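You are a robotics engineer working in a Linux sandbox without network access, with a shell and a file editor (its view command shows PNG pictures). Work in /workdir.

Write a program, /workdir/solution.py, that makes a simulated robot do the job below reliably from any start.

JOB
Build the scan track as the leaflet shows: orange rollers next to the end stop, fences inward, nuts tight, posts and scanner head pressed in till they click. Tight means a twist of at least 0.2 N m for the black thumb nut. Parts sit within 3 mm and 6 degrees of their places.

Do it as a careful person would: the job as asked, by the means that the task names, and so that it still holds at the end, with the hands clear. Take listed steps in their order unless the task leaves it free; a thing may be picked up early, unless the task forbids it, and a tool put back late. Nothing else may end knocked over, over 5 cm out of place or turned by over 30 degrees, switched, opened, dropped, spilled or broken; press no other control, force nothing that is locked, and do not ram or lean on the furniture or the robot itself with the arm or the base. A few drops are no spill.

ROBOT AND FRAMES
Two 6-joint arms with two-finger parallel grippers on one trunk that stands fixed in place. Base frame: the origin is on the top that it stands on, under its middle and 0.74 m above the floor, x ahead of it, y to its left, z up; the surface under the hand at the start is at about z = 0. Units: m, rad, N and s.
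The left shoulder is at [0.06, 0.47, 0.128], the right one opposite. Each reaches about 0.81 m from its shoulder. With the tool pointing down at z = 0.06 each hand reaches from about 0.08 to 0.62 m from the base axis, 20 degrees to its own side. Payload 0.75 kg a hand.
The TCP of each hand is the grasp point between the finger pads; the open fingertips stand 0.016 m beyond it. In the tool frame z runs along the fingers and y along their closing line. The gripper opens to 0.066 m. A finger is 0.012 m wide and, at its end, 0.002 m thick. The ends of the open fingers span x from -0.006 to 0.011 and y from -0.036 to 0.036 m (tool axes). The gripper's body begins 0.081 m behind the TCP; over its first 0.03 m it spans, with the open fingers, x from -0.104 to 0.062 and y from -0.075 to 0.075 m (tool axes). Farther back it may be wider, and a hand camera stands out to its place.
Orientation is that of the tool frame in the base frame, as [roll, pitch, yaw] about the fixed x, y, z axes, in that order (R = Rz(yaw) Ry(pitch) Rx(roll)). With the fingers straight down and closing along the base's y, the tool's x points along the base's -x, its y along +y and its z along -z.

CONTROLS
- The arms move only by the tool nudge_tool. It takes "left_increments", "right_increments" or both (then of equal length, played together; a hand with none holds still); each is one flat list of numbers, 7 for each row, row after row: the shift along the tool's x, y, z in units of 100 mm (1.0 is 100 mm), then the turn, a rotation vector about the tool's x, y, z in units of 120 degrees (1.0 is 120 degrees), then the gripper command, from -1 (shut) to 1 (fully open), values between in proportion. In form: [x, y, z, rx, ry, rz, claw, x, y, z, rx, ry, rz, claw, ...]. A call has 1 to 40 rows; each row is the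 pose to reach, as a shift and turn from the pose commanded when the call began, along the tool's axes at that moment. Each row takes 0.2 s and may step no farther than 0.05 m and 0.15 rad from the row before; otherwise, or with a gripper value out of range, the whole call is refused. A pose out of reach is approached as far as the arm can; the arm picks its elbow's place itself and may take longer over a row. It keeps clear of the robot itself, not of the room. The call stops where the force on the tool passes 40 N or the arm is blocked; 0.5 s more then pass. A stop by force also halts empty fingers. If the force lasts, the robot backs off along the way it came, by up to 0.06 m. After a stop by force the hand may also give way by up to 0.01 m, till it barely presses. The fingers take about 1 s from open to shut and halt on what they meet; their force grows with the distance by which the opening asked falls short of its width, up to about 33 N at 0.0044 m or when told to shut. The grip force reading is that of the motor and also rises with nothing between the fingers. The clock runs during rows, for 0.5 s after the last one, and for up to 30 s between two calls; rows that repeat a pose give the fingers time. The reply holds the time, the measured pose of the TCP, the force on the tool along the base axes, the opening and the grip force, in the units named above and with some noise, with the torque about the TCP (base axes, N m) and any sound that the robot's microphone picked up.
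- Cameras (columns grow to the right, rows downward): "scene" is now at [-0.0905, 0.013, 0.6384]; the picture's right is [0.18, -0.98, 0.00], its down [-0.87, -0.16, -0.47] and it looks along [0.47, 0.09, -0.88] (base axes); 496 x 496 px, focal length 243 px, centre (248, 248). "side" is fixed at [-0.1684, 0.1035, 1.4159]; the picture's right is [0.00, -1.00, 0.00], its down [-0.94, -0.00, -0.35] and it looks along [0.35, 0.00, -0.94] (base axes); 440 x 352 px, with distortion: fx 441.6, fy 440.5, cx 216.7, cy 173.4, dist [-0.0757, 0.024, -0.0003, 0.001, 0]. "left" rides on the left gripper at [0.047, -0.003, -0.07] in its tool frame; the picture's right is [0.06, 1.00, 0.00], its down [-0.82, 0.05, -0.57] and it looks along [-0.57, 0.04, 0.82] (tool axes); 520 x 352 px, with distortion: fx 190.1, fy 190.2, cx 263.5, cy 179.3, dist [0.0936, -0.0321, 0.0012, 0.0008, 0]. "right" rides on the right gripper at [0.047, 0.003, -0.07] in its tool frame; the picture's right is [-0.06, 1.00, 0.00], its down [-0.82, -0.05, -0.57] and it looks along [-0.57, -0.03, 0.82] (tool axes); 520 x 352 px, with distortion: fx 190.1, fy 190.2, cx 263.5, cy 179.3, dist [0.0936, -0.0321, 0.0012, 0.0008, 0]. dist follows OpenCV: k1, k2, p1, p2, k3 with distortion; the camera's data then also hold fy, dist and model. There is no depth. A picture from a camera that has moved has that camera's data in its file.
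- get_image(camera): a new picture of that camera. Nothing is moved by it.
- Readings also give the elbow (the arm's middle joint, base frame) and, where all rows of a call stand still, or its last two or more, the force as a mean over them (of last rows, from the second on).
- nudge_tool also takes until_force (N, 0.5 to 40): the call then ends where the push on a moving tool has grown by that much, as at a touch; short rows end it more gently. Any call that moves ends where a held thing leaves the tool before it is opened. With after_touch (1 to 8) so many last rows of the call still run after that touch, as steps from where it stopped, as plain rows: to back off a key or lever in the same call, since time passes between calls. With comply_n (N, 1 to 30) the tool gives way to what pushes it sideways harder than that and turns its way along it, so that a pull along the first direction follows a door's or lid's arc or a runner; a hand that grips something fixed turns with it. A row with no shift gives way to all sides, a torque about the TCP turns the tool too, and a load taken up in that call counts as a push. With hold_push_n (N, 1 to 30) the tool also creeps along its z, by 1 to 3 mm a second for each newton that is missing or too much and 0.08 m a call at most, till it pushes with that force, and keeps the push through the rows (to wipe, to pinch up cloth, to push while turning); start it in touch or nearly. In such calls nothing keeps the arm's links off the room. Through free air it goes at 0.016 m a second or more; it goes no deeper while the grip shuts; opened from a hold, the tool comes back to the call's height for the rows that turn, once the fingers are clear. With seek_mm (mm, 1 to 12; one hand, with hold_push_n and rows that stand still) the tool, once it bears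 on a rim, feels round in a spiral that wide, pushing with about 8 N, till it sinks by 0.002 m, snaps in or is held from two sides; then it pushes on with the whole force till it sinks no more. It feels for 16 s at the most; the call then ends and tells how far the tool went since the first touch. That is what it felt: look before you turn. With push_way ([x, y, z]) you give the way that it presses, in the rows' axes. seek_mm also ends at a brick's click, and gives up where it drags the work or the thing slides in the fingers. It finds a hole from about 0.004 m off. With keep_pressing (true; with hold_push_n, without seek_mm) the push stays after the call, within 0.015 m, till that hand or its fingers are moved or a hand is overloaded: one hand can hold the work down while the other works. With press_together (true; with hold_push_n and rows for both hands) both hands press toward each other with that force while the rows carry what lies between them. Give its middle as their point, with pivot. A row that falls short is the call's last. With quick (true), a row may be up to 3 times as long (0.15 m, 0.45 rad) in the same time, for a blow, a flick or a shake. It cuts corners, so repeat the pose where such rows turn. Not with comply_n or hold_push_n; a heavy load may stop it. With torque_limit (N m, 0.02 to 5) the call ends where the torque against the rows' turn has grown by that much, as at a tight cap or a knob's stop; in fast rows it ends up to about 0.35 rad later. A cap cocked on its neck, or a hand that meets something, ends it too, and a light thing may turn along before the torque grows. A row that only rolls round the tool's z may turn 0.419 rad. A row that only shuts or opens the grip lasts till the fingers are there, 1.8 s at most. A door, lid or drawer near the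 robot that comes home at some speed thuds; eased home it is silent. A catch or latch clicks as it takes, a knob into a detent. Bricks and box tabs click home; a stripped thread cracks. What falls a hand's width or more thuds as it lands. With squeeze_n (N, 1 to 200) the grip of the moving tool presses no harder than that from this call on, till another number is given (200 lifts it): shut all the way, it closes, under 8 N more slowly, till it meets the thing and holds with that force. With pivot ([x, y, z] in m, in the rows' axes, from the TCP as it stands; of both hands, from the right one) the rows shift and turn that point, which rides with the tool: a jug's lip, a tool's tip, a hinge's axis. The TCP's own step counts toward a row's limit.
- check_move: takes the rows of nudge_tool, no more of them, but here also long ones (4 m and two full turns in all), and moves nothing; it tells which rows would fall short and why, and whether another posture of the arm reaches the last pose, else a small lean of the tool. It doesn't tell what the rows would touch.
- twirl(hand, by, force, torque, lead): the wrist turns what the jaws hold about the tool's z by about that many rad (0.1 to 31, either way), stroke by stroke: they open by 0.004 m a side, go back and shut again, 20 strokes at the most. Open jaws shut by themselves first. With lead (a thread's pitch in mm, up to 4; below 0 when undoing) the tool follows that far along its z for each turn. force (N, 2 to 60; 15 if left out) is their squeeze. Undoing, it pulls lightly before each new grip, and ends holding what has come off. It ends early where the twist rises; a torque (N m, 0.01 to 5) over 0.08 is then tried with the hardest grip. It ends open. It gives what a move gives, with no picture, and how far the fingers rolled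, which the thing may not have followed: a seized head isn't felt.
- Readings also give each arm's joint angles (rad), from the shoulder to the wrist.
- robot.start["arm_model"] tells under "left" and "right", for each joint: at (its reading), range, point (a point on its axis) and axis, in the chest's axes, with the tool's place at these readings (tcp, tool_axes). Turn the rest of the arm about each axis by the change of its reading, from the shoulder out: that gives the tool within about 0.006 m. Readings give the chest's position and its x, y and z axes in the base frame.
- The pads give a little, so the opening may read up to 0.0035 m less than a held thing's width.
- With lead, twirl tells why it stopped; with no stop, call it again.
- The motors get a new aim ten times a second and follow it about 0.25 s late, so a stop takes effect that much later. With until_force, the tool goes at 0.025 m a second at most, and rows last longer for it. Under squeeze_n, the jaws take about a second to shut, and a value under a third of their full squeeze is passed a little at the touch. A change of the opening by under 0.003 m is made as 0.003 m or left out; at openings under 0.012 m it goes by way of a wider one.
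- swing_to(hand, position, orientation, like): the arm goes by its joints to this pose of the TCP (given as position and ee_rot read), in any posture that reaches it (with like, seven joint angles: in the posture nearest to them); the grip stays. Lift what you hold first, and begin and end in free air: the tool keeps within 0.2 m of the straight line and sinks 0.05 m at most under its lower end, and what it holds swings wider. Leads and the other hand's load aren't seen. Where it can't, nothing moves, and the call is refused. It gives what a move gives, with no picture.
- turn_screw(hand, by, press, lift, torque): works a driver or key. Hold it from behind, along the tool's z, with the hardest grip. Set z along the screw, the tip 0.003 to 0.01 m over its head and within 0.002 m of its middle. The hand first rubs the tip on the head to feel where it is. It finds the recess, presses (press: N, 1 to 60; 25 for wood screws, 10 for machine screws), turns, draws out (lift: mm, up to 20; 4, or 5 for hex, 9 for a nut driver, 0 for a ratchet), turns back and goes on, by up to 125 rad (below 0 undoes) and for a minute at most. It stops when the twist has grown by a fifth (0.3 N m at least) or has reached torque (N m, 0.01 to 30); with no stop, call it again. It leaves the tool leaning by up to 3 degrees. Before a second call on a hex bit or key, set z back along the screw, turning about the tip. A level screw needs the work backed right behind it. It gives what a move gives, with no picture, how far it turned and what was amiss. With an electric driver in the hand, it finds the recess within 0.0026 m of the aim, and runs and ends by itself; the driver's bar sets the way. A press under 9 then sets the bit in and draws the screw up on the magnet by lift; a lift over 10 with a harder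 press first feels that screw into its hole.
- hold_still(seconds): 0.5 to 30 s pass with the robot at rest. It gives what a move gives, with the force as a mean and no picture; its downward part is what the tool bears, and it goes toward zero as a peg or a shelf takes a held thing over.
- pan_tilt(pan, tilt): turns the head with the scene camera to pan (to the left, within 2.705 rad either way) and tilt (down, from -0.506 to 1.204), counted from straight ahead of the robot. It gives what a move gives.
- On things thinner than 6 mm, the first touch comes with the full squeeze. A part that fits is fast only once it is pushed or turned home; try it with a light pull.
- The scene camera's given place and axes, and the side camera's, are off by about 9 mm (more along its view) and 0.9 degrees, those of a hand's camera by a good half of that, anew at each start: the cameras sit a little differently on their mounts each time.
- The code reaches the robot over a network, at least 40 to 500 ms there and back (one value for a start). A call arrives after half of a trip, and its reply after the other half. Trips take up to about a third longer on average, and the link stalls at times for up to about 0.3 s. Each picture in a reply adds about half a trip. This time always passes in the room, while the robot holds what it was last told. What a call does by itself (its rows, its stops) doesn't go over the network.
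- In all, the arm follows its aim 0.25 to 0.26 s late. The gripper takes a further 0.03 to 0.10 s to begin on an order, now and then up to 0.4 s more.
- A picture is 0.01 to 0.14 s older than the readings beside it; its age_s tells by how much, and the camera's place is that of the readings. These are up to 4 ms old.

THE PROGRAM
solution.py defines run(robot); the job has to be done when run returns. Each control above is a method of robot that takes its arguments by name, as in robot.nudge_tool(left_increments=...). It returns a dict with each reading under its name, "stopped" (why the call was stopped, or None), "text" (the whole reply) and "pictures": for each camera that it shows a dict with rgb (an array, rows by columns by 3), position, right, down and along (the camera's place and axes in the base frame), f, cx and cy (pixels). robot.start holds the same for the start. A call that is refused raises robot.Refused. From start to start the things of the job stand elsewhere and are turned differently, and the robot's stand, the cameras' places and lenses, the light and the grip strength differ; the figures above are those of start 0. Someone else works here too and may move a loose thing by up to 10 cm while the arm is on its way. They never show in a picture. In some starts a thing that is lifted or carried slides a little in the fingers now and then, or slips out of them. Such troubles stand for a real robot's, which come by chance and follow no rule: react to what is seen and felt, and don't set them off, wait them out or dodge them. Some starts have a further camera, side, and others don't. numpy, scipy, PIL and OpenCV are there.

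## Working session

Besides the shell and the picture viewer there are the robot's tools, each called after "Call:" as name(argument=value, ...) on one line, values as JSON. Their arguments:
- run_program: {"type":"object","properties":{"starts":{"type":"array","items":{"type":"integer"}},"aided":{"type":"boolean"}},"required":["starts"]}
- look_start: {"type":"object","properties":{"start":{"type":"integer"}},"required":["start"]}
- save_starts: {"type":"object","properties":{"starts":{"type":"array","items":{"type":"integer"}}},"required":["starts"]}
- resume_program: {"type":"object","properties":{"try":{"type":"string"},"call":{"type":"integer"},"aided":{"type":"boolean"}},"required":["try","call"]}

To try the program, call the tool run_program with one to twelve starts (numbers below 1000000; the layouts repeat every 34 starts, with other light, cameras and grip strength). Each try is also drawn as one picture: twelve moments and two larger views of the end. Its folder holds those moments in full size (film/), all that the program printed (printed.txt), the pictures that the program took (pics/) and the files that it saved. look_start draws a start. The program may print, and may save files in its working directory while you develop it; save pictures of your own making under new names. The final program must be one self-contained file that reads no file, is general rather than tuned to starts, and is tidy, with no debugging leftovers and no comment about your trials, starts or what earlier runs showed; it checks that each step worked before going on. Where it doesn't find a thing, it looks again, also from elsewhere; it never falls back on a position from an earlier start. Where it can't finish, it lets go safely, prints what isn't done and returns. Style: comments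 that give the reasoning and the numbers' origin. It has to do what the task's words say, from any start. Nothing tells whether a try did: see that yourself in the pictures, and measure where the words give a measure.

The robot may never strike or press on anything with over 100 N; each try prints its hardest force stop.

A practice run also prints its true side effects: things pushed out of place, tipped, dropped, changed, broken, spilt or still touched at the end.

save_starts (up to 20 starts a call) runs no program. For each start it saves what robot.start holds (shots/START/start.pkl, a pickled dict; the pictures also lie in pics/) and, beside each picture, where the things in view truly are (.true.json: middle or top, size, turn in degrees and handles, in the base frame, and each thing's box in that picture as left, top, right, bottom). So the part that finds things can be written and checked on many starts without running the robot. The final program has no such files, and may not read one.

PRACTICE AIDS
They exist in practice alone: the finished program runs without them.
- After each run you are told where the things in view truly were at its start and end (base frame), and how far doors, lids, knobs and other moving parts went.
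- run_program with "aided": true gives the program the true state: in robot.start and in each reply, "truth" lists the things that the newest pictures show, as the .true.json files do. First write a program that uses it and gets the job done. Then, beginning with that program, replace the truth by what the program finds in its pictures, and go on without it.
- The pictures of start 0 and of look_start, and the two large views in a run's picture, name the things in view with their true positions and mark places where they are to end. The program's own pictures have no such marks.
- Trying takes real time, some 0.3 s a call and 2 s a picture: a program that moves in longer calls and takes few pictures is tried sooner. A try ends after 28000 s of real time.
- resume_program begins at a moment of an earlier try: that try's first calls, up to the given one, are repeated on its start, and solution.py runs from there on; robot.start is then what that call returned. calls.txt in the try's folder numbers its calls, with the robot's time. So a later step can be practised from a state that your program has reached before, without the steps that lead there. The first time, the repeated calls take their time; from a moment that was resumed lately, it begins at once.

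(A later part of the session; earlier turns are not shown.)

```bash
cd /workdir && cat src/30_kit.py
```

```text
# ----------------------------------------------------------------------------------- the kit
# All sizes were measured on the parts, by fitting these shapes to calibrated pictures.

SLOTS = -159 + 48 * np.arange(7)        # the rollers' pockets along the frame; +x is the end stop's end
STOP_SLOT, MIDDLE = 169, -15            # the rails and the posts' ears are centred on MIDDLE
WALL_TOP, WALL_LINE, EAR_TOP, EAR_LINE, AXLES = 40, 76, 27, 106, 33
STUDS = lattice((MIDDLE - 120, MIDDLE + 120), (-WALL_LINE, WALL_LINE))
TRAY_PLACES, TRAY_AXLES, STAND_PLACES = 46 * np.arange(-3, 4), 24, (-62, 0, 62)
RAIL_BASE, POST_SHOULDER, BEAM_SOCKET, HEAD_TOP, STAND_TOP = 6, 115, 16, 27.5, 20
FINGERTIP, NUT_GRASP = 16, 20           # beyond the TCP; and the TCP over a nut's foot, which keeps the tips clear
HALF_TURNS = turn(Z, [0, np.pi])
ALL_ROUND = turn(Z, np.arange(24) * 15 * DEG)
ROLLER_SEATS = shift(SLOTS, 0, AXLES) @ turn(Z, np.pi / 2)


class Kind:
    """What all things of one kind share."""

    has_ends = False            # whether a half turn makes a difference
    rests = [np.eye(4)]         # how it can lie on the table
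    alike = np.eye(4)[None]     # turns that leave it the same
    most_turned = np.pi         # how far it may be turned from the base's axes
    easy_tilt = 20 * DEG        # a tilt of the tool that does little harm at its seat
    off_middle = 0.0            # how far toward the camera's side it is best held, so that one end shows
    skews = []                  # turns (degrees about its axes) that the closing fingers may give it
    shelves = None, []          # a kind of carrier, and places on it to set the part down at
    table_cost = 0.0            # what it costs to set it down on the table, if that will do
    probes = np.zeros((1, 3))   # points that tell whether it sits in its seat
    wrist = (0.0, 2.0)          # the wrist's angle at the seat: best within the second number of the first
    pressed, proud = None, 0.0  # how it is pressed home, if it is, and how high it may stand till then
    slides = ()                 # shifts along its length, which its long edges do not tell
    least_found = 0.12          # scores below which it counts as not found, or not measured
    least_fit = 0.25

    def __init__(self, name, **traits):
        self.name, self.shape, self.patches = name, Shape(), []
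        vars(self).update(traits)

    def paint(self, colour, weight, *axes):
        """Points that show a colour, or with a negative weight, points around it that do not."""
        self.patches.append((colour, weight, lattice(*axes) if len(axes) == 3 else axes[0]))

    def overlap(self, pose, others):
        """Whether the origins of other poses lie within this one's outline, seen from above."""
        corners = np.array([middle + side * (half + radius + 5) for middle, half, radius in self.shape.blocks for side in (1, -1)])
        offset = (others[..., :3, 3] - pose[:3, 3]) * [1, 1, 0] @ pose[:3, :3]
        return ((offset > corners.min(0)) & (offset < corners.max(0))).all(-1)


def circle(radius, height, count=12):
    angles = np.arange(count) * 2 * np.pi / count
    return np.c_[radius * np.cos(angles), radius * np.sin(angles), np.full(count, height)]


def grasps(places, tilts, depth=0.0, yaw=0.0):
    """Tool poses in a part's frame: over each place, tilted about the closing line, held off by depth."""
    return np.array([shift(*place) @ turn(Z, yaw) @ turn(Y, tilt * DEG) @ DOWN @ shift(z=-depth)
                     for place in places for tilt in tilts])


def pressing(name, height, width, spare):
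    """A push with the fingers' ends on a face at this height; tilted, they bear on it with one edge."""
    tilts = np.arange(-30, 31, 5)
    kind = Kind(name, alike=ALL_ROUND, width=width, spare=spare)
    kind.grasps = shift(z=height) @ turn(Y, tilts * DEG) @ DOWN @ shift(np.interp(tilts, (-10, 10), (-8, 1)), 0, -FINGERTIP)
    return kind


def make_frame():
    kind = Kind("frame", has_ends=True, rests=[shift(z=5)], least_found=0.2, least_fit=0.3)      # on 5 mm feet
    shape, low, top = kind.shape, 1.5, WALL_TOP
    for x in (-185, 185):
        shape.line((x, -88, low), (x, 88, low))
    shape.block((-185, -88, 0), (185, 88, 2))
    for side in (1, -1):
        inner, line, outer = 64 * side, WALL_LINE * side, 88 * side
        shape.solid(lattice((-185, 185), (line, outer), (0, top)))
        shape.block((-185, inner, 0), (185, outer, top))
        shape.line((-185, outer, low), (-185, outer, top), (185, outer, top), (185, outer, low), (-185, outer, low))
        for x in (-185, 185):
            shape.line((x, outer, top), (x, inner, top), (x, inner, low))
        last, last_lip = -185, -185
        for x, half, bottom in [(x, 4.4, 29) for x in SLOTS] + [(STOP_SLOT, 3.5, 3)]:
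            lip = half + 2      # each pocket's mouth has a 2 mm chamfer
            tooth = ((last, 0), (last, top - 2), (last_lip, top), (x - lip, top), (x - half, top - 2), (x - half, 0))
            shape.solid([(u, y, z) for y in (inner, line) for u, z in tooth])
            shape.solid(lattice((x - half, x + half), (inner, line), (0, bottom)))
            shape.line((last_lip, inner, top), (x - lip, inner, top), (x - lip, line, top), (x + lip, line, top), (x + lip, inner, top))
            shape.line((x - half, line, top - 2), (x - half, inner, top - 2), (x - half, inner, bottom),
                       (x + half, inner, bottom), (x + half, inner, top - 2), (x + half, line, top - 2))
            last, last_lip = x + half, x + lip
        shape.solid(lattice((last_lip, 185), (inner, line), (0, top)))
        shape.line((last_lip, inner, top), (185, inner, top))
        shape.box((MIDDLE - 16, outer, low), (MIDDLE + 16, 122 * side, EAR_TOP))
        shape.ring((MIDDLE, EAR_LINE * side, EAR_TOP), 5)
    for x, y in STUDS:
        shape.rod((x, y, top), 3, 14)
    kind.paint("blue", 1, spread(-175, 175, 35), (-80, -40, 0, 40, 80), [2])
    kind.paint("blue", -0.5, (-205, 205), spread(-60, 60, 30), [0])
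    return kind


def make_roller(colour):
    """Its axis is x."""
    kind = Kind(colour + " roller", rests=[shift(z=14)], width=28, spare=9, first_touch=11)
    kind.shape.rod((-60, 0, 0), 14, 120, X)
    kind.shape.rod((-74.5, 0, 0), 3.8, 149, X)
    kind.paint(colour, 1, spread(-54, 54, 12), (-7, 0, 7), [0])
    if colour != "orange":
        kind.paint("orange", -1, spread(-54, 54, 12), [0], [0])
    kind.alike = (HALF_TURNS[:, None] @ turn(X, np.arange(-40, 41, 5) * DEG)).reshape(-1, 4, 4)
    kind.grasps = grasps(lattice((-25, -12, 0, 15, 28), [0], [0]), range(-30, 31, 5), depth=6)
    kind.off_middle, kind.probes = 15, lattice((-70, 70), [0], [0])
    kind.shelves, kind.table_cost = ("frame", ROLLER_SEATS), 15.0       # on the table it might roll away
    return kind


def make_stop():
    kind = Kind("end stop", alike=HALF_TURNS, width=20, spare=14, first_touch=38, slides=lattice([0], range(-60, 61, 5), [0]))
    kind.shape.box((-10, -62, 0), (10, 62, 66), radius=1.8)
    for side in (1, -1):
        kind.shape.box((-3, 62 * side, 2.5), (3, 74.5 * side, 37.5))
    kind.paint("red", 1, (-7, 7), spread(-56, 56, 16), spread(6, 62, 14))
    kind.grasps = grasps(lattice([0], (-35, -15, 0, 15, 35), [56]), range(-40, 41, 5), yaw=np.pi / 2)
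    kind.off_middle, kind.probes = 15, lattice([0], (-68, 68), [38])
    kind.skews = [(0, roll, yaw) for roll in (-10, 0, 10) for yaw in range(-45, 46, 15)]
    return kind


def make_rail():
    """Its length is x; the fence stands on the +y edge and is what the fingers hold."""
    kind = Kind("rail", has_ends=True, width=6, spare=16, first_touch=15, least_fit=0.2, slides=lattice(range(-100, 101, 5), [0], [0]))
    shape = kind.shape
    shape.box((-165, -12, 0), (165, 12, RAIL_BASE))
    for x in (-120, 120):
        shape.ring((x, 0, RAIL_BASE), 4.7)
    fence = ((-85, RAIL_BASE), (-70, 30), (70, 30), (85, RAIL_BASE))
    for y in (6, 12):
        shape.line(*[(x, y, z) for x, z in fence])
    for x, z in fence:
        shape.line((x, 6, z), (x, 12, z))
    shape.solid([(x, y, z) for x, z in fence for y in (6, 12)])
    shape.block((-80, 6, 0), (80, 12, 30))
    kind.paint("yellow", 0.6, spread(-158, 158, 20), (-7, 7), [3])
    kind.paint("yellow", 0.4, spread(-65, 65, 13), [9], (15, 26))
    one_way = grasps(lattice((-55, -35, -15, 15, 35, 55), [9], [26]), range(-35, 36, 5))
    kind.grasps = np.r_[one_way, one_way @ turn(Z, np.pi)]
    kind.off_middle, kind.probes = 35, lattice((-120, 120), [0], [0])
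    kind.skews = [(roll, 0, 0) for roll in range(-20, 21, 5)]
    on_rollers = shift(MIDDLE - 8, [-20, 0, 20], AXLES + 14)[:, None] @ HALF_TURNS
    kind.shelves = "frame", on_rollers.reshape(-1, 4, 4)
    return kind


def make_nut():
    kind = Kind("nut", alike=ALL_ROUND, easy_tilt=1.1 * DEG, width=25.5, spare=12, first_touch=8.5)
    kind.wrist = (-2.3, 0.3)                # wound back, so that the first stroke is a long one
    kind.shape.rod((0, 0, 2.5), 13, 9.5)    # twelve-sided; its hub lies hidden below
    kind.shape.block((-6, -6, 0), (6, 6, 3))
    kind.shape.ring((0, 0, 12), 4.3)
    kind.paint("black", 1, np.r_[circle(8, 11), circle(8, 5)])
    kind.paint("black", -1, circle(26, 6))
    kind.grasps = grasps([(0, 0, NUT_GRASP)], (-30, -20, -10, -4, 0, 4, 10, 20, 30))
    return kind


def make_post():
    """Its origin is where it bears on the stand or the ear; a peg lies below, the beam's pin on top."""
    kind = Kind("post", alike=ALL_ROUND, table_cost=None, width=16, spare=18, first_touch=16)
    kind.shape.rod((0, 0, 0), 8, POST_SHOULDER)
    kind.shape.rod((0, 0, POST_SHOULDER), 5, 14.5, rims=())
    kind.shape.ring((0, 0, POST_SHOULDER + 16), 3.5)        # the pin's end is chamfered
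    kind.shape.rod((0, 0, -14), 4.8, 14, rims=(0,))
    kind.paint("steel", 1, [0], [0], spread(5, 110, 8))
    kind.grasps = grasps([(0, 0, 85)], range(-60, 61, 5))
    kind.probes, kind.rests = lattice([0], [0], (0, 60)), [shift(z=15.3)]
    kind.shelves, kind.proud = ("stand", shift(0, STAND_PLACES[::2], STAND_TOP)), 2.5
    # The smooth post slides through the fingers at about 20 N. Shut on the pin, they bear on its shoulder.
    kind.pressed = pressing("post", POST_SHOULDER + 2, width=9.6, spare=16)
    return kind


def make_beam():
    kind = Kind("beam", alike=HALF_TURNS, width=32, spare=14, first_touch=16, slides=lattice(range(-80, 81, 5), [0], [0]))
    kind.shape.box((-122, -16, 0), (122, 16, 12))
    kind.shape.rod((0, 0, 12), 15.5, BEAM_SOCKET - 12)
    kind.shape.ring((0, 0, BEAM_SOCKET), 10.2)
    for x in (-EAR_LINE, EAR_LINE):
        kind.shape.ring((x, 0, 12), 6)
    kind.paint("black", 1, np.r_[spread(-116, -24, 13), spread(24, 116, 13)], (-10, 10), [6])
    kind.paint("black", -1, spread(-130, 130, 26), (-30, 30), [5])
    kind.grasps = grasps(lattice(range(-60, 61, 20), [0], [18]), range(-40, 41, 5))
    kind.probes = lattice((-EAR_LINE, EAR_LINE), [0], [0])
    return kind


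def make_head():
    """Its origin is where it bears on the stand or the socket; its spigot lies below."""
    kind = Kind("scanner head", alike=ALL_ROUND, table_cost=None, width=42, spare=14, first_touch=16.5)
    kind.shape.rod((0, 0, 0), 21, HEAD_TOP)
    kind.shape.rod((0, 0, HEAD_TOP), 9, 3.5, rims=(1,))
    kind.shape.rod((0, 0, -14), 9.5, 14, rims=(0,))
    kind.paint("green", 0.5, circle(3, 30, 6))
    kind.paint("white", 0.5, circle(15, 27))
    kind.grasps = grasps([(0, 0, 14)], range(-55, 56, 5), depth=5)
    kind.rests = [shift(z=17)]
    kind.shelves, kind.proud = ("stand", [shift(z=STAND_TOP)]), 6.5
    kind.pressed = pressing("scanner head", HEAD_TOP + 2, width=0, spare=26)       # open, to either side of its lamp
    return kind


def make_tray(filled):
    """The rollers' tray; its length is x. It is looked for with its rollers in it."""
    kind = Kind("tray")
    for side in (1, -1):
        kind.shape.box((-152, 64 * side, 0), (152, 74 * side, 27))
    kind.shape.box((-152, -64, 0), (152, 64, 4))
    for x in TRAY_PLACES if filled else ():
        kind.shape.rod((x, -60, TRAY_AXLES), 14, 120, Y)
    kind.paint("wood", 0.7, spread(-146, 146, 15), (-70, 70), [22])
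    kind.paint("wood", 0.3, (-148, 148), (-70, 70), (8, 22))
    kind.paint("wood", -0.4, (-166, 166), (-70, 70), [14])
    kind.paint("table", -0.6, spread(-140, 140, 23), (-50, 0, 50), [15])
    return kind


def make_stand(filled):
    """The stand of the posts and the scanner head; its length is y. It is looked for with them in it."""
    kind = Kind("stand")
    kind.shape.box((-22, -80, 0), (22, 80, STAND_TOP))
    for y in STAND_PLACES[::2]:
        kind.shape.ring((0, y, STAND_TOP), 5.8)
    kind.paint("wood", 0.7, (-17, 17), (-74, -48, -36, 36, 48, 74), [12])
    kind.paint("wood", -0.7, (-55, 55), spread(-80, 80, 40), [10])
    if filled:
        kind.shape.rod((0, 0, STAND_TOP), 21, HEAD_TOP)
        kind.shape.ring((0, 0, STAND_TOP + HEAD_TOP + 3.5), 9)
        for y in STAND_PLACES[::2]:
            kind.shape.rod((0, y, STAND_TOP), 8, POST_SHOULDER, rims=())
        kind.paint("green", 0.3, circle(3, STAND_TOP + 30, 6))
    return kind


def make_leaflet():
    """An A3 sheet that leans back by 30 degrees; z runs up the sheet and +x into its prop."""
    kind = Kind("leaflet", rests=[turn(Y, 30.5 * DEG)], most_turned=0.7, least_found=0.1)
    kind.shape.line((0, -210, 0), (0, -210, 297), (0, 210, 297), (0, 210, 0), (0, -210, 0))
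    for z in (95, 181, 266):
        kind.shape.line((0, -202, z), (0, 202, z))
    for y in (-101, 0, 101):
        kind.shape.line((0, y, 95), (0, y, 266))
    kind.shape.block((0, -210, 0), (100, 210, 297))
    # The frame as drawn in the first step, bare paper around it, and the red end in three later views.
    kind.paint("blue", 0.5, np.array([(0, y, 216 + 0.25 * (y - 150) + z) for y in range(120, 181, 15) for z in (-8, 8)]))
    kind.paint("blue", -0.5, [0], (120, 150, 180), (176, 280))
    kind.paint("red", 0.5, np.array([(0, -185, 218), (0, -187, 226), (0, -16, 34), (0, -8, 26), (0, -170, 35), (0, -170, 55)]))
    return kind


FRAME, STEEL, ORANGE, STOP = make_frame(), make_roller("steel"), make_roller("orange"), make_stop()
RAIL, NUT, POST, BEAM, HEAD = make_rail(), make_nut(), make_post(), make_beam(), make_head()
TRAY, FULL_TRAY, STAND, FULL_STAND = make_tray(False), make_tray(True), make_stand(False), make_stand(True)
LEAFLET = make_leaflet()

# The leaflet's steps in its order: each kind, what carries it, and its seats there. A rail's fence faces inward.
STEPS = ((STEEL, FRAME, ROLLER_SEATS[:5]), (ORANGE, FRAME, ROLLER_SEATS[5:]), (STOP, FRAME, [shift(STOP_SLOT, 0, 2)]),
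         (RAIL, FRAME, shift(MIDDLE, [-WALL_LINE, WALL_LINE], WALL_TOP) @ HALF_TURNS),
         (NUT, FRAME, shift(*STUDS.T, WALL_TOP + RAIL_BASE)), (POST, FRAME, shift(MIDDLE, [-EAR_LINE, EAR_LINE], EAR_TOP)),
         (BEAM, FRAME, [shift(MIDDLE, 0, EAR_TOP + POST_SHOULDER) @ turn(Z, np.pi / 2)]),
         (HEAD, BEAM, [shift(z=BEAM_SOCKET)]))

# A finger's cross-sections, from pictures at several openings: z, x from and to, and thickness.
FINGER = np.array([(FINGERTIP, -2, 9.5, 2), (-12, -9, 15, 12), (-40, -17, 21.5, 23), (-48, -20, 28, 25),
                   (-61, -23, 26, 25), (-68, -23, 22, 25)])


def finger_solids(gap):
    return [np.array([(x, side * (gap / 2 + y), z) for z, low, high, thickness in pair
                      for x in (low, high) for y in (max(0, -0.07 * z), thickness)])
            for side in (1, -1) for pair in zip(FINGER[:-1], FINGER[1:])]
```

```bash
cd /workdir && cat src/40_bench.py src/45_plan.py
```

```text
# --------------------------------------------------------------------------------- the bench

# Deviations (side, height, yaw, tilt) of a thing that lies flat where an overview showed it, of one that
# was just measured or set down, of one that may have come to rest on something else, and of the frame.
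AT_REST, JUST_SEEN, ASKEW, STEADY = (5, 1.5, 2.5, 0.4), (2, 1.5, 1.5, 0.4), (5, 5, 4, 4), (1.0, 0.5, 0.3, 0.1)


class Part:
    """A thing on the bench, or a place for one. Its pose is kept relative to its carrier: a part, an arm or none."""

    def __init__(self, kind, pose, carrier=None):
        self.kind = kind
        self.doubt = AT_REST        # how well its pose is known
        self.origin = None          # the place that it last rested at
        self.seat = None            # the place on the track that it has taken
        self.fast = False           # whether it has clicked or come tight there
        self.rolled = 0.0           # how far it has been screwed on
        self.failures = []          # the arms and grasps that have not worked
        self.put(pose, carrier)

    def put(self, pose, carrier):
        self.carrier = carrier
        self.local = invert(carrier.pose) @ pose if carrier else pose

    @property
    def pose(self):
        return self.carrier.pose @ self.local if self.carrier else self.local

    def update(self, pose):
        self.put(pose, self.carrier)


def balls(radius, *axes):
    centres = lattice(*axes)
    return np.c_[centres, np.full(len(centres), radius)]


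# The hand as balls (x, y, z, radius), from its stated size and from pictures: the fingers' slide,
# the two camera housings, and the wrist. The forearm's balls are given from the wrist back.
HAND_BALLS = np.r_[balls(16, (-24, 0, 24), spread(-64, 64, 18), [-93]), balls(19, (-91, -69, -47), (-12, 12), (-96, -112)),
                   balls(15, (43, 53), [0], (-73, -87)), balls(38, [0], [0], (-135, -165)), balls(58, [0], [0], [-200])]
FOREARM_BALLS = balls(42, [0], [0], spread(-300, -60, 40))


def hand_balls(gap, held=None):
    """The hand with its fingers, and with what it holds, given as (shape, pose in the tool's frame)."""
    heights = np.array([FINGERTIP, 9, 3, -4, -12, -21, -30, -40, -48, -58, -68])
    low, high, thickness = (np.interp(-heights, -FINGER[:, 0], FINGER[:, k]) for k in (1, 2, 3))
    fingers = [(x, side * (gap / 2 + y), heights[k], 0) for k in range(len(heights)) for side in (1, -1)
               for x in (low[k], (low[k] + high[k]) / 2, high[k]) for y in (0, thickness[k])]
    return np.r_[HAND_BALLS, fingers, shape_balls(*held) if held else np.zeros((0, 4))]


def shape_balls(shape, pose):
    some = np.concatenate([balls(radius, *[spread(m - h, m + h, 15) if h < 7 else np.linspace(m - h, m + h, 2 + int(h / 8))
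                                           for m, h in zip(middle, half)]) for middle, half, radius in shape.blocks])
    return np.c_[apply(pose, some[:, :3]), some[:, 3]]


class Obstacles:
    """The rounded boxes of some things, given as (shape, pose), and the table."""

    def __init__(self, things):
        blocks = [(invert(pose @ shift(*middle)), half, radius) for shape, pose in things for middle, half, radius in shape.blocks]
        self.frames, self.halves, self.radii = map(np.array, zip(*blocks))

    def distances(self, points, some=slice(None)):
        frames = self.frames[some, :3]
        out = np.abs(frames[..., :3] @ points.T + frames[..., 3:]) - self.halves[some, :, None]
        return np.sqrt((np.maximum(out, 0) ** 2).sum(1)) + np.minimum(out.max(1), 0) - self.radii[some, None]

    def clearance(self, centres, radii, table=True):
        """For each set of balls, the least distance to anything; more than 80 mm is not told exactly."""
        least = []
        for each in np.reshape(centres, (-1, len(radii), 3)):
            middle = each.mean(0, keepdims=True)
            near = self.distances(middle)[:, 0] < (norm(each - middle) + radii).max() + 80
            least.append(min((self.distances(each, near) - radii).min(initial=80),
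                             (each[:, 2] - radii).min() if table else np.inf))
        return np.array(least)


def arm_balls(arm, joints, hand):
    links = arm.links(joints)
    return (np.concatenate([apply(links[-1], hand[:, :3]), apply(links[3], FOREARM_BALLS[:, :3])], -2),
            np.r_[hand[:, 3], FOREARM_BALLS[:, 3]])


def within_reach(points):
    """Where the job's things can lie: ahead of the trunk, between the arms' feet and their reach."""
    return (points[:, 0] > -70) & (points[:, 0] < 760) & (np.abs(points[:, 1]) < 600)


class Bench:
    """What is known of the things on the table, and moves that keep clear of them."""

    def __init__(self, robot):
        self.robot = robot
        self.arms = [Arm(robot, hand) for hand in ("left", "right")]
        self.parts, self.lost = [], []
        self.greys, self.scene_error = {}, np.eye(4)
        self.random = np.random.default_rng(0)
        self.anywhere = Shape()     # the layer that a lost part may lie in
        self.anywhere.block((-1000, -1000, -500), (1000, 1000, 70))
        # The head's pole, which leans back, and the arms' feet, as the pictures show them.
        self.trunk = Shape()
        self.trunk.rod((0, 0, -45), 45, 90)
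        for z in range(60, 600, 80):
            self.trunk.block((-0.2 * z - 30, -22, z - 55), (-0.2 * z + 30, 22, z + 55), 15)
        for arm in self.arms:
            for half, height in (((102, 45), 20), ((45, 102), 20), ((76, 76), 20)):
                self.trunk.box(np.r_[arm.foot[:2, 3] - half, 0], np.r_[arm.foot[:2, 3] + half, height])
            self.trunk.rod(np.r_[arm.foot[:2, 3], -90], 90, 290)

    def of_kind(self, *kinds):
        return [part for part in self.parts if part.kind in kinds]

    def held_by(self, arm):
        return next((part for part in self.parts if part.carrier is arm), None)

    def others(self, *left_out):
        return [(part.kind.shape, part.pose) for part in self.parts if part not in left_out]

    def obstacles(self, *left_out, wary=False):
        layer = [(self.anywhere, np.eye(4))] if wary and self.lost else []
        return Obstacles(self.others(*left_out) + [(self.trunk, np.eye(4))] + layer)

    def lose(self, part):
        if part in self.lost:
            return
        if not isinstance(part.carrier, Arm):
            part.origin = Part(part.kind, part.pose, part.carrier)
        part.put(part.pose, None)
        self.parts.remove(part)
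        self.lost.append(part)

    def find(self, part, pose, carrier):
        part.put(pose, carrier)
        part.doubt, part.failures = AT_REST, []
        self.lost.remove(part)
        self.parts.append(part)

    def picture(self, camera):
        data = self.robot.get_image(camera=camera)["pictures"][camera]
        arm = next((arm for arm in self.arms if arm.hand == camera), None)
        if arm:
            arm.joints = solve_joints(arm.foot, camera_pose(data) @ invert(arm.mount))
            picture = Picture(data, arm.camera())
            picture.hide(arm.pose, finger_solids(arm.gap), 4)
        else:
            picture = Picture(data, camera_pose(data) @ (self.scene_error if camera == "scene" else np.eye(4)))
            cube = lattice(*[(-0.8, 0.8)] * 3)
            picture.hide(np.eye(4), [middle + (half + 0.8 * radius) * cube / 0.8 for middle, half, radius in self.trunk.blocks
                                     if middle[2] < 50], 0)
            for each in self.arms:
                centres, radii = arm_balls(each, each.joints, np.r_[HAND_BALLS, balls(25, [0], (-40, 40), (-10, -50))])
                picture.hide(np.eye(4), [centre + radius * cube for centre, radius in zip(centres, radii)], 3)
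        if camera not in self.greys:
            self.greys[camera] = picture.table_grey()
        picture.grey = self.greys[camera]
        return picture

    def route(self, arm, goal):
        """Joints to pass on the way to the goal: straight if that is clear, else over the lowest clear detour."""
        part = self.held_by(arm)
        hand = hand_balls(max(arm.gap, arm.opening), part and (part.kind.shape, part.local))
        obstacles = self.obstacles(part, wary=True)
        ends = np.array([arm.joints, goal])
        tools = arm.tool(ends)
        room = obstacles.clearance(*arm_balls(arm, ends, hand))

        def shortfalls(path):
            """By how much a path misses the clearance it should have, and the clearance it must have."""
            joints = np.concatenate([np.linspace(a, b, 3 + int(np.abs(b - a).max() / 0.04))
                                     for a, b in zip([arm.joints] + path, path)])
            clear = obstacles.clearance(*arm_balls(arm, joints, hand))
            # 30 mm cover the sag and the cut corners well; the ends may be tighter, as they are.
            from_ends = apart(arm.tool(joints)[:, None], tools)
            return [(np.minimum(most, (room - 2 + slope * from_ends).min(1)) - clear).max() for most, slope in ((30, 0.3), (12, 0.1))]

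        def paths():
            yield [goal]
            climbs = []
            for lift in (0, 35, 70, 110, 160, 220):
                tops = [arm.solve_leaning(raised(tool, tools[:, 2, 3].max() + lift - tool[2, 3])) for tool in tools]
                if all(top is not None for top in tops):
                    climbs.append(tops)
                    yield tops + [goal]
            for _ in range(60 if climbs else 0):
                up, down = climbs[self.random.integers(len(climbs))]
                via = up + self.random.uniform(size=6) * (down - up) + self.random.normal(0, [0.25, 0.25, 0.25, 0.1, 0.2, 0.6])
                yield [up, np.clip(via, LOWEST_JOINTS, HIGHEST_JOINTS), down, goal]

        tried = []
        for path in paths():
            wished, needed = shortfalls(path)
            if wished <= 0:
                return path
            if needed <= 0:
                tried.append((wished + 0.1 * len(tried), path))
        if not tried:
            raise Trouble(f"no clear way for the {arm.hand} arm")
        return min(tried, key=lambda entry: entry[0])[1]

    def travel(self, arm, goal):
        """Bring an arm to these joints through free air, with the other one out of the way."""
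        for other in self.arms:
            if other is not arm:
                self.park(other)
        arm.fix_aim()
        arm.sweep(self.route(arm, goal), 0.6 if self.held_by(arm) else 1.0)

    def park(self, arm):
        if np.abs(arm.joints - arm.parking).max() > 0.1:
            arm.fix_aim()
            arm.sweep(self.route(arm, arm.parking), 1.0)

    def viewpoints(self, arm, targets, nearest, farthest):
        """Postures of all sorts, well clear of everything, that point the hand's camera at one target each."""
        random, count = self.random, len(targets)
        cameras = (turn(Z, random.uniform(-np.pi, np.pi, count)) @ turn(Y, random.uniform(-0.6, 0.9, count))
                   @ turn(X, random.uniform(-0.5, 0.5, count)) @ DOWN @ arm.mount)
        cameras[:, :3, 3] = targets - cameras[:, :3, 2] * random.uniform(nearest, farthest, (count, 1))
        joints, allowed = arm.solve(cameras @ invert(arm.mount))
        joints = joints[allowed & (arm.tool(joints)[:, 2, 3] > 150) & (cameras[:, 2, 2] < -0.7)][:200]
        return joints[self.obstacles(wary=True).clearance(*arm_balls(arm, joints, hand_balls(OPEN))) > 70]


# ---------------------------------------------------------------------------------- planning

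STAND_OFF = 60          # the hand looks from this far behind its grasp
HOVER = 18              # and carries a part to this height over its first touch
RELAY_COST = 10         # what setting a part down on the way is worth, in the costs below
UNCHECKED = 1.5         # the cost put on a grasp whose clearance is not yet known


def lift_from(kind, carrier):
    """How far a part must go straight up from a carrier, or from the table, to be free."""
    return HOVER + (kind.first_touch if carrier else 5)


class Site:
    """What it costs one arm to hold a part at some poses: by pose, by grasp, and by way of applying the grasp.

    The ways are the turns that leave the part alike. Where it is picked off the table, they also
    include askew ones: the closing fingers then turn the part into line.
    """

    def __init__(self, bench, arm, part, poses, lift, wanted=slice(None), askew=False, seat=False, kind=None):
        kind = self.kind = kind or part.kind
        easy_tilt, (best_wrist, easy_wrist) = (kind.easy_tilt, kind.wrist) if seat else (Kind.easy_tilt, Kind.wrist)
        self.arm, self.obstacles, self.poses = arm, bench.obstacles(part), np.reshape(poses, (-1, 4, 4))
        skews = np.array([(0, 0, 0)] + (kind.skews if askew else []))
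        pivots = shift(*(kind.grasps @ shift(z=4))[:, :3, 3].T)[:, None]
        holds = pivots @ from_step(np.c_[0 * skews, skews * DEG]) @ invert(pivots) @ kind.grasps[:, None]
        self.holds = (kind.alike[:, None] @ holds[:, None]).reshape(len(kind.grasps), -1, 4, 4)
        self.skews = np.tile(skews, (len(kind.alike), 1))
        tools = self.poses[:, None, None] @ self.holds[wanted]
        joints, allowed = arm.solve(np.array([tools, raised(tools, lift), tools @ shift(z=-STAND_OFF)]))
        # Upright tools, bent elbows and wrists with room to roll are best. Costs of 1 are slight.
        costs = ((np.arccos(np.clip(-tools[..., 2, 2], -1, 1)) / easy_tilt) ** 2
                 + (np.maximum(0.85 - joints[..., 2].min(0), 0) / 0.2) ** 2
                 + (np.maximum(np.abs(joints[0, ..., 5] - best_wrist) - easy_wrist, 0) / 0.6) ** 2
                 + ((self.skews / [10, 10, 18]) ** 2).sum(1) + self.skews.any(1))
        self.costs = np.full((len(self.poses),) + self.holds.shape[:2], np.inf)
        self.costs[:, wanted] = np.where(allowed.all(0), costs + UNCHECKED, np.inf)
        for failed_arm, grasp in part.failures:
            self.costs += 3 * (failed_arm is arm) * (np.abs(kind.grasps - grasp).max((1, 2)) < 0.2)[:, None]
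        # A part that was measured a little below the table has the table there.
        self.outline = shape_balls(part.kind.shape, np.eye(4))
        self.least, self.checked = self.costs.min(2), np.zeros(self.costs.shape, bool)

    def usable(self):
        return np.isfinite(self.least).any(0)

    def best(self, place, grasp):
        """The index of the best way, the tool's pose on the part, and the opening that clears the part."""
        index = place % len(self.poses), grasp, self.costs[place % len(self.poses), grasp].argmin()
        opening = self.kind.width + self.kind.spare + 0.7 * abs(self.skews[index[2], Z])
        return index, self.holds[index[1:]], min(opening, OPEN)

    def check(self, place, grasp):
        """Add the cost of being near other things, which is slow to reckon. True if it was known already."""
        index, hold, opening = self.best(place, grasp)
        if self.checked[index]:
            return True
        joints, _ = self.arm.solve(self.poses[index[0]] @ hold @ shift(z=np.array([0, -12, -30, -STAND_OFF])))
        centres, radii = arm_balls(self.arm, joints, hand_balls(opening))
        room = self.obstacles.clearance(centres, radii, table=False).min()
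        table = min(0, (apply(self.poses[index[0]], self.outline[:, :3])[:, 2] - self.outline[:, 3]).min())
        blocked = min(room, (centres[..., 2] - radii).min() - table) < 1
        # The hand's body and the forearm are less exactly known than the fingers.
        room = min(room, self.obstacles.clearance(centres[:, radii > 0], radii[radii > 0]).min() / 2)
        self.costs[index] += np.inf if blocked else (max(7 - room, 0) / 2.2) ** 2 - UNCHECKED
        self.checked[index], self.least[index[:2]] = True, self.costs[index[:2]].min()
        return False


class Move:
    """One arm's way to carry a part to a goal: the grasp, and the tool's pose on the part at both ends."""

    def __init__(self, cost, start, end, place, grasp):
        self.cost, self.arm, self.grasp, self.place = cost, start.arm, start.kind.grasps[grasp], place
        _, self.pick, self.opening = start.best(place, grasp)
        self.drop, self.goal = end.best(place, grasp)[1], None


def cheapest(part, *stages, extra=0.0):
    """The first move of the best plan. Each stage lists a pair of sites for each arm; stages share a place."""
    kind = stages[0][0][0].kind
    camera_side = kind.grasps[:, :2, X] / norm(kind.grasps[:, :2, X])[:, None]
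    liking = (((kind.grasps[:, :2, 3] * camera_side).sum(1) - kind.off_middle) / 30) ** 2
    body_room = Obstacles([(part.kind.shape, np.eye(4))]).clearance(apply(kind.grasps, HAND_BALLS[:, :3]), HAND_BALLS[:, 3], table=False)
    liking[body_room < 4] = np.inf
    while True:
        totals = [np.array([start.least + end.least + liking for start, end in stage]) for stage in stages]
        sums = extra + sum(total.min((0, 2)) for total in totals)
        place = sums.argmin()
        if sums[place] == np.inf:
            return None
        choices = [np.unravel_index(total[:, place].argmin(), total[:, place].shape) for total in totals]
        if all([site.check(place, grasp) for stage, (arm, grasp) in zip(stages, choices) for site in stage[arm]]):
            return Move(sums[place], *stages[0][choices[0][0]], place, choices[0][1])


def shelves(bench, part):
    """Free places to set a part down at, the best first: their poses, costs and carriers."""
    kind, places = part.kind, []
    outline = shape_balls(kind.shape, np.eye(4))
    outline = outline[::1 + len(outline) // 60]

    def room(poses, *left_out):
        return bench.obstacles(part, *left_out).clearance(apply(poses, outline[:, :3]), outline[:, 3], table=False)

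    for carrier in bench.parts:
        if carrier.kind.name == kind.shelves[0]:
            poses = carrier.pose @ kind.shelves[1]
            places += [(pose, 1.0, carrier) for pose in poses[room(poses, carrier) > -1.5]]
    if kind.table_cost is not None:
        yaws = np.arange(0, 360 if kind.has_ends else 1 if kind.alike is ALL_ROUND else 180, 30) * DEG
        x, y, yaw = lattice(range(150, 520, 25), range(-275, 276, 25), yaws).T
        poses = shift(x, y) @ turn(Z, yaw) @ kind.rests[0]
        places += [(pose, kind.table_cost + (max(35 - gap, 0) / 15) ** 2, None) for pose, gap in zip(poses, room(poses)) if gap > 10]
    return sorted(places, key=lambda place: place[1])[:400]


def plan(bench, part, seat):
    """The next move that brings a part to its seat: straight there, or to a place from which it goes on."""
    lift = lift_from(part.kind, seat.carrier)
    starts = [Site(bench, arm, part, part.pose, lift_from(part.kind, part.carrier), askew=not part.carrier) for arm in bench.arms]
    ends = [Site(bench, arm, part, seat.pose, lift, seat=True) for arm in bench.arms]
    move = cheapest(part, list(zip(starts, ends)))
    if move:
        move.goal = seat
    places = shelves(bench, part) if not move or move.cost > RELAY_COST else []
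    if places and any(start.usable().any() for start in starts):
        poses, costs, carriers = zip(*places)
        middles = [Site(bench, arm, part, poses, lift, start.usable() | end.usable())
                   for arm, start, end in zip(bench.arms, starts, ends)]
        relay = cheapest(part, list(zip(starts, middles)), list(zip(middles, ends)), extra=RELAY_COST + np.array(costs))
        if relay and (not move or relay.cost < move.cost):
            move = relay
            move.goal = Part(part.kind, poses[relay.place], carriers[relay.place])
    return move


def plan_fastening(bench, part):
    """The hand and grasp to press a seated part home with, or to tighten it."""
    sites = [Site(bench, arm, part, part.pose, 0, seat=True, kind=part.kind.pressed) for arm in bench.arms]
    return cheapest(part, list(zip(sites, sites)))


def plan_set_down(bench, part, arm, spoilt):
    """Where to put a part down as it lies in the fingers: where it came from, or else on a free place."""
    held = copy.copy(part.kind)
    held.grasps = invert(part.local)[None]
    places = [(part.origin.pose, 0.0, part.origin.carrier)] + shelves(bench, part)
    poses, costs, carriers = zip(*places)
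    site = Site(bench, arm, part, poses, lift_from(part.kind, True), kind=held)
    costs = np.add(costs, [apart(pose, part.pose) / 100 + 100 * any(apart(pose, each.pose) < 20 for each in spoilt) for pose in poses])
    move = cheapest(part, [(site, site)], extra=costs)
    if move:
        move.goal = Part(part.kind, poses[move.place], carriers[move.place])
    return move
```

```bash
cd /workdir && cat src/50_survey.py
```

```text
# -------------------------------------------------------------------- survey and calibration

HEAD_VIEWS = ((0.1, 1.0), (0.55, 1.0), (-0.4, 1.0), (0.1, 1.2))     # pan and tilt; the first shows the whole bench


def overviews(bench):
    """Pictures of the whole bench with the arms parked: from the head, turned several ways, and from the side."""
    for arm in bench.arms:
        bench.park(arm)
    for pan, tilt in HEAD_VIEWS:
        bench.robot.pan_tilt(pan=pan, tilt=tilt)
        yield bench.picture("scene")
    if "side" in bench.robot.start["pictures"]:
        yield bench.picture("side")


def stock(bench, holder, picture):
    """Add what a holder starts with: rollers, of which the two most orange are such, or the posts and the head."""
    if holder.kind is TRAY:
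        poses = holder.pose @ shift(TRAY_PLACES, 0, TRAY_AXLES) @ turn(Z, np.pi / 2)
        ranks = np.argsort(np.argsort(-colour_score(picture, ORANGE, poses)))
        bench.parts += [Part(ORANGE if rank < 2 else STEEL, pose, holder) for rank, pose in zip(ranks, poses)]
    if holder.kind is STAND:
        bench.parts += [Part(POST if y else HEAD, holder.pose @ shift(0, y, STAND_TOP), holder) for y in STAND_PLACES]


def look_for_lost(bench, picture):
    """Take up what lost things the picture shows, in their order, so that small ones are not looked for on large ones."""
    for kind in dict.fromkeys(part.kind for part in bench.lost):
        lost = [part for part in bench.lost if part.kind is kind]
        flat = bench.of_kind(FRAME, TRAY, STAND, LEAFLET, BEAM, kind)

        def free(points):
            taken = [part.kind.overlap(part.pose, shift(*points.T)) for part in flat]
            return within_reach(points) & ~np.any(taken, axis=0)

        new = not lost[0].origin
        looks = {TRAY: FULL_TRAY, STAND: FULL_STAND}.get(kind, kind) if new else kind
        for part, fit in zip(lost, detect(picture, looks, len(lost), free, bench.others())):
            # A holder that was only pushed aside keeps its ends, and so the order of what it holds.
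            turned = kind is STAND and fit.pose[:3, X] @ part.pose[:3, X] < 0
            bench.find(part, fit.pose @ HALF_TURNS[int(turned)], None)
            if new:
                stock(bench, part, picture)


def survey(bench, frame=None):
    """Find everything anew, but for a frame that is given. What the overviews do not show stays on the list of lost things."""
    kinds = [FRAME] * (not frame) + [LEAFLET, TRAY, STAND] + [RAIL] * 2 + [STOP, BEAM] + [NUT] * 4
    bench.parts, bench.lost = [frame] if frame else [], [Part(kind, shift(350)) for kind in kinds]
    for picture in overviews(bench):
        look_for_lost(bench, picture)
        if not bench.lost:
            break
    bench.lost = [part for part in bench.lost if part.kind is not LEAFLET]      # it is only something to keep clear of
    if not bench.of_kind(FRAME):
        raise Trouble("the track frame was not found")


class Calibration:
    """Both arms' errors and the frame's place (x, y, yaw), fitted to the hand cameras' views of the frame."""

    def __init__(self, bench):
        self.bench, self.frame = bench, bench.of_kind(FRAME)[0]
        self.surveyed = shift(*self.frame.pose[:2, 3]) @ turn(Z, np.arctan2(*self.frame.pose[1::-1, 0])) @ FRAME.rests[0]
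        self.scale = np.r_[ARM_DOUBT, ARM_DOUBT, 12, 12, 2 * DEG]
        self.state, self.covariance = np.zeros(len(self.scale)), np.eye(len(self.scale))
        self.views = {arm: [] for arm in bench.arms}

    def unpack(self, state):
        values = state * self.scale
        errors = dict(zip(self.bench.arms, np.split(values[:-3], 2)))
        return errors, self.surveyed @ shift(*values[-3:-1]) @ turn(Z, values[-1])

    def frame_in_camera(self, arm, joints, state):
        errors, frame = self.unpack(state)
        return invert(arm.camera(joints, errors[arm])) @ frame

    def slopes(self, arm, joints):
        """How the frame's pose in the camera depends on the state."""
        here = self.frame_in_camera(arm, joints, self.state)
        return np.stack([step_between(here, self.frame_in_camera(arm, joints, self.state + nudge)) / 0.01
                         for nudge in 0.01 * np.eye(len(self.state))], -1)

    def misses(self, state):
        misses = [state]
        for arm, views in self.views.items():
            if views:
                joints, seen, weights = map(np.array, zip(*views))
                steps = (weights @ step_between(seen, self.frame_in_camera(arm, joints, state))[..., None])[..., 0]
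                # A view that fits none of the others loses its say.
                misses.append((steps / (1 + (steps ** 2).sum(1, keepdims=True) / 40) ** 0.25).ravel())
        return np.concatenate(misses)

    def view(self, arm, joints):
        self.bench.travel(arm, joints)
        picture = self.bench.picture(arm.hand)
        slopes = self.slopes(arm, arm.joints)
        floor = doubt(self.frame.pose, 0.35, 0.35, 0.1, 0.1)       # what the error model leaves unexplained
        fit = measure(picture, FRAME, self.frame.pose, 1.5 * slopes @ self.covariance @ slopes.T + 9 * floor,
                      self.bench.others(self.frame))
        if fit.score < FRAME.least_fit:
            return
        noise = np.linalg.inv(fit.information + 1e-6 * np.eye(6)) + floor
        self.views[arm].append((arm.joints, invert(picture.pose) @ fit.pose, np.linalg.cholesky(np.linalg.inv(noise)).T))
        result = least_squares(self.misses, self.state, method="lm", xtol=1e-3)
        self.state, self.covariance = result.x, np.linalg.inv(result.jac.T @ result.jac)
        errors, frame = self.unpack(self.state)
        self.frame.update(frame)
        for each, error in errors.items():
            each.error = error

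    def run(self, wanted=8):
        for arm in self.bench.arms:
            targets = apply(self.frame.pose, np.random.default_rng(1).uniform(-1, 1, (1500, 3)) * [110, 50, 0])
            joints = self.bench.viewpoints(arm, targets, 230, 400)
            for tried in range(len(joints)):
                if len(self.views[arm]) == wanted or tried > len(self.views[arm]) + 3:
                    break
                # Take the view that tells most, for the least travel.
                slopes = self.slopes(arm, joints) / np.repeat([0.5, 0.15 * DEG], 3)[:, None]
                gain = np.linalg.slogdet(np.eye(6) + slopes @ self.covariance @ np.swapaxes(slopes, 1, 2))[1]
                best = np.argmax(gain - 0.3 * np.abs(joints - arm.joints).max(1))
                self.view(arm, joints[best])
                joints = np.delete(joints, best, 0)
            if len(self.views[arm]) < wanted - 2:
                raise Trouble(f"the {arm.hand} arm could not be calibrated")


def calibrate(bench):
    """Calibrate the arms on the frame, and the head's camera on the frame as the arms found it; then survey again."""
    survey(bench)
    Calibration(bench).run()
    frame = bench.of_kind(FRAME)[0]
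    picture = next(overviews(bench))
    fit = measure(picture, FRAME, frame.pose, doubt(frame.pose, 14, 12, 2.5, 1.2))
    if fit.score < FRAME.least_fit:
        raise Trouble("the frame is not where the hands saw it")
    bench.scene_error = bench.scene_error @ invert(picture.pose) @ frame.pose @ invert(fit.pose) @ picture.pose
    survey(bench, frame)


def close_views(bench, places):
    """Pictures of these places from the hand that is nearer to each, each from a side of its own."""
    for place in places:
        for arm in sorted(bench.arms, key=lambda arm: norm(arm.foot[:3, 3] - place)):
            joints = bench.viewpoints(arm, np.tile(place, (600, 1)), 260, 360)
            if len(joints):
                # Steep views hide least.
                arm.opening = OPEN
                bench.travel(arm, joints[np.argmin(arm.camera(joints)[:, 2, 2] + bench.random.uniform(0, 0.2, len(joints)))])
                yield bench.picture(arm.hand)
                break


def search(bench):
    """Look all over the bench till nothing is lost, first where the first lost thing was last known to be."""
    if not bench.lost:
        return
    hint = bench.lost[0].pose[:3, 3] * [1, 1, 0]
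    everywhere = sorted(lattice((150, 450), (-450, -150, 150, 450), [0]), key=lambda place: norm(place - hint))
    for count, picture in enumerate(itertools.chain(close_views(bench, [hint] * 3), overviews(bench), close_views(bench, everywhere))):
        # It may only have been hard to see, or have dropped back to where it was taken from.
        for part in [part for part in bench.lost if part.origin and count < 3]:
            place = part.origin
            fit = measure(picture, part.kind, place.pose, doubt(place.pose, *ASKEW), bench.others(), part.kind.slides)
            if fit.score > part.kind.least_fit and fit.support.mean() > 0.36:
                bench.find(part, fit.pose, place.carrier)
        look_for_lost(bench, picture)
        if not bench.lost:
            return
    raise Trouble(f"a {bench.lost[0].kind.name} was not found")
```

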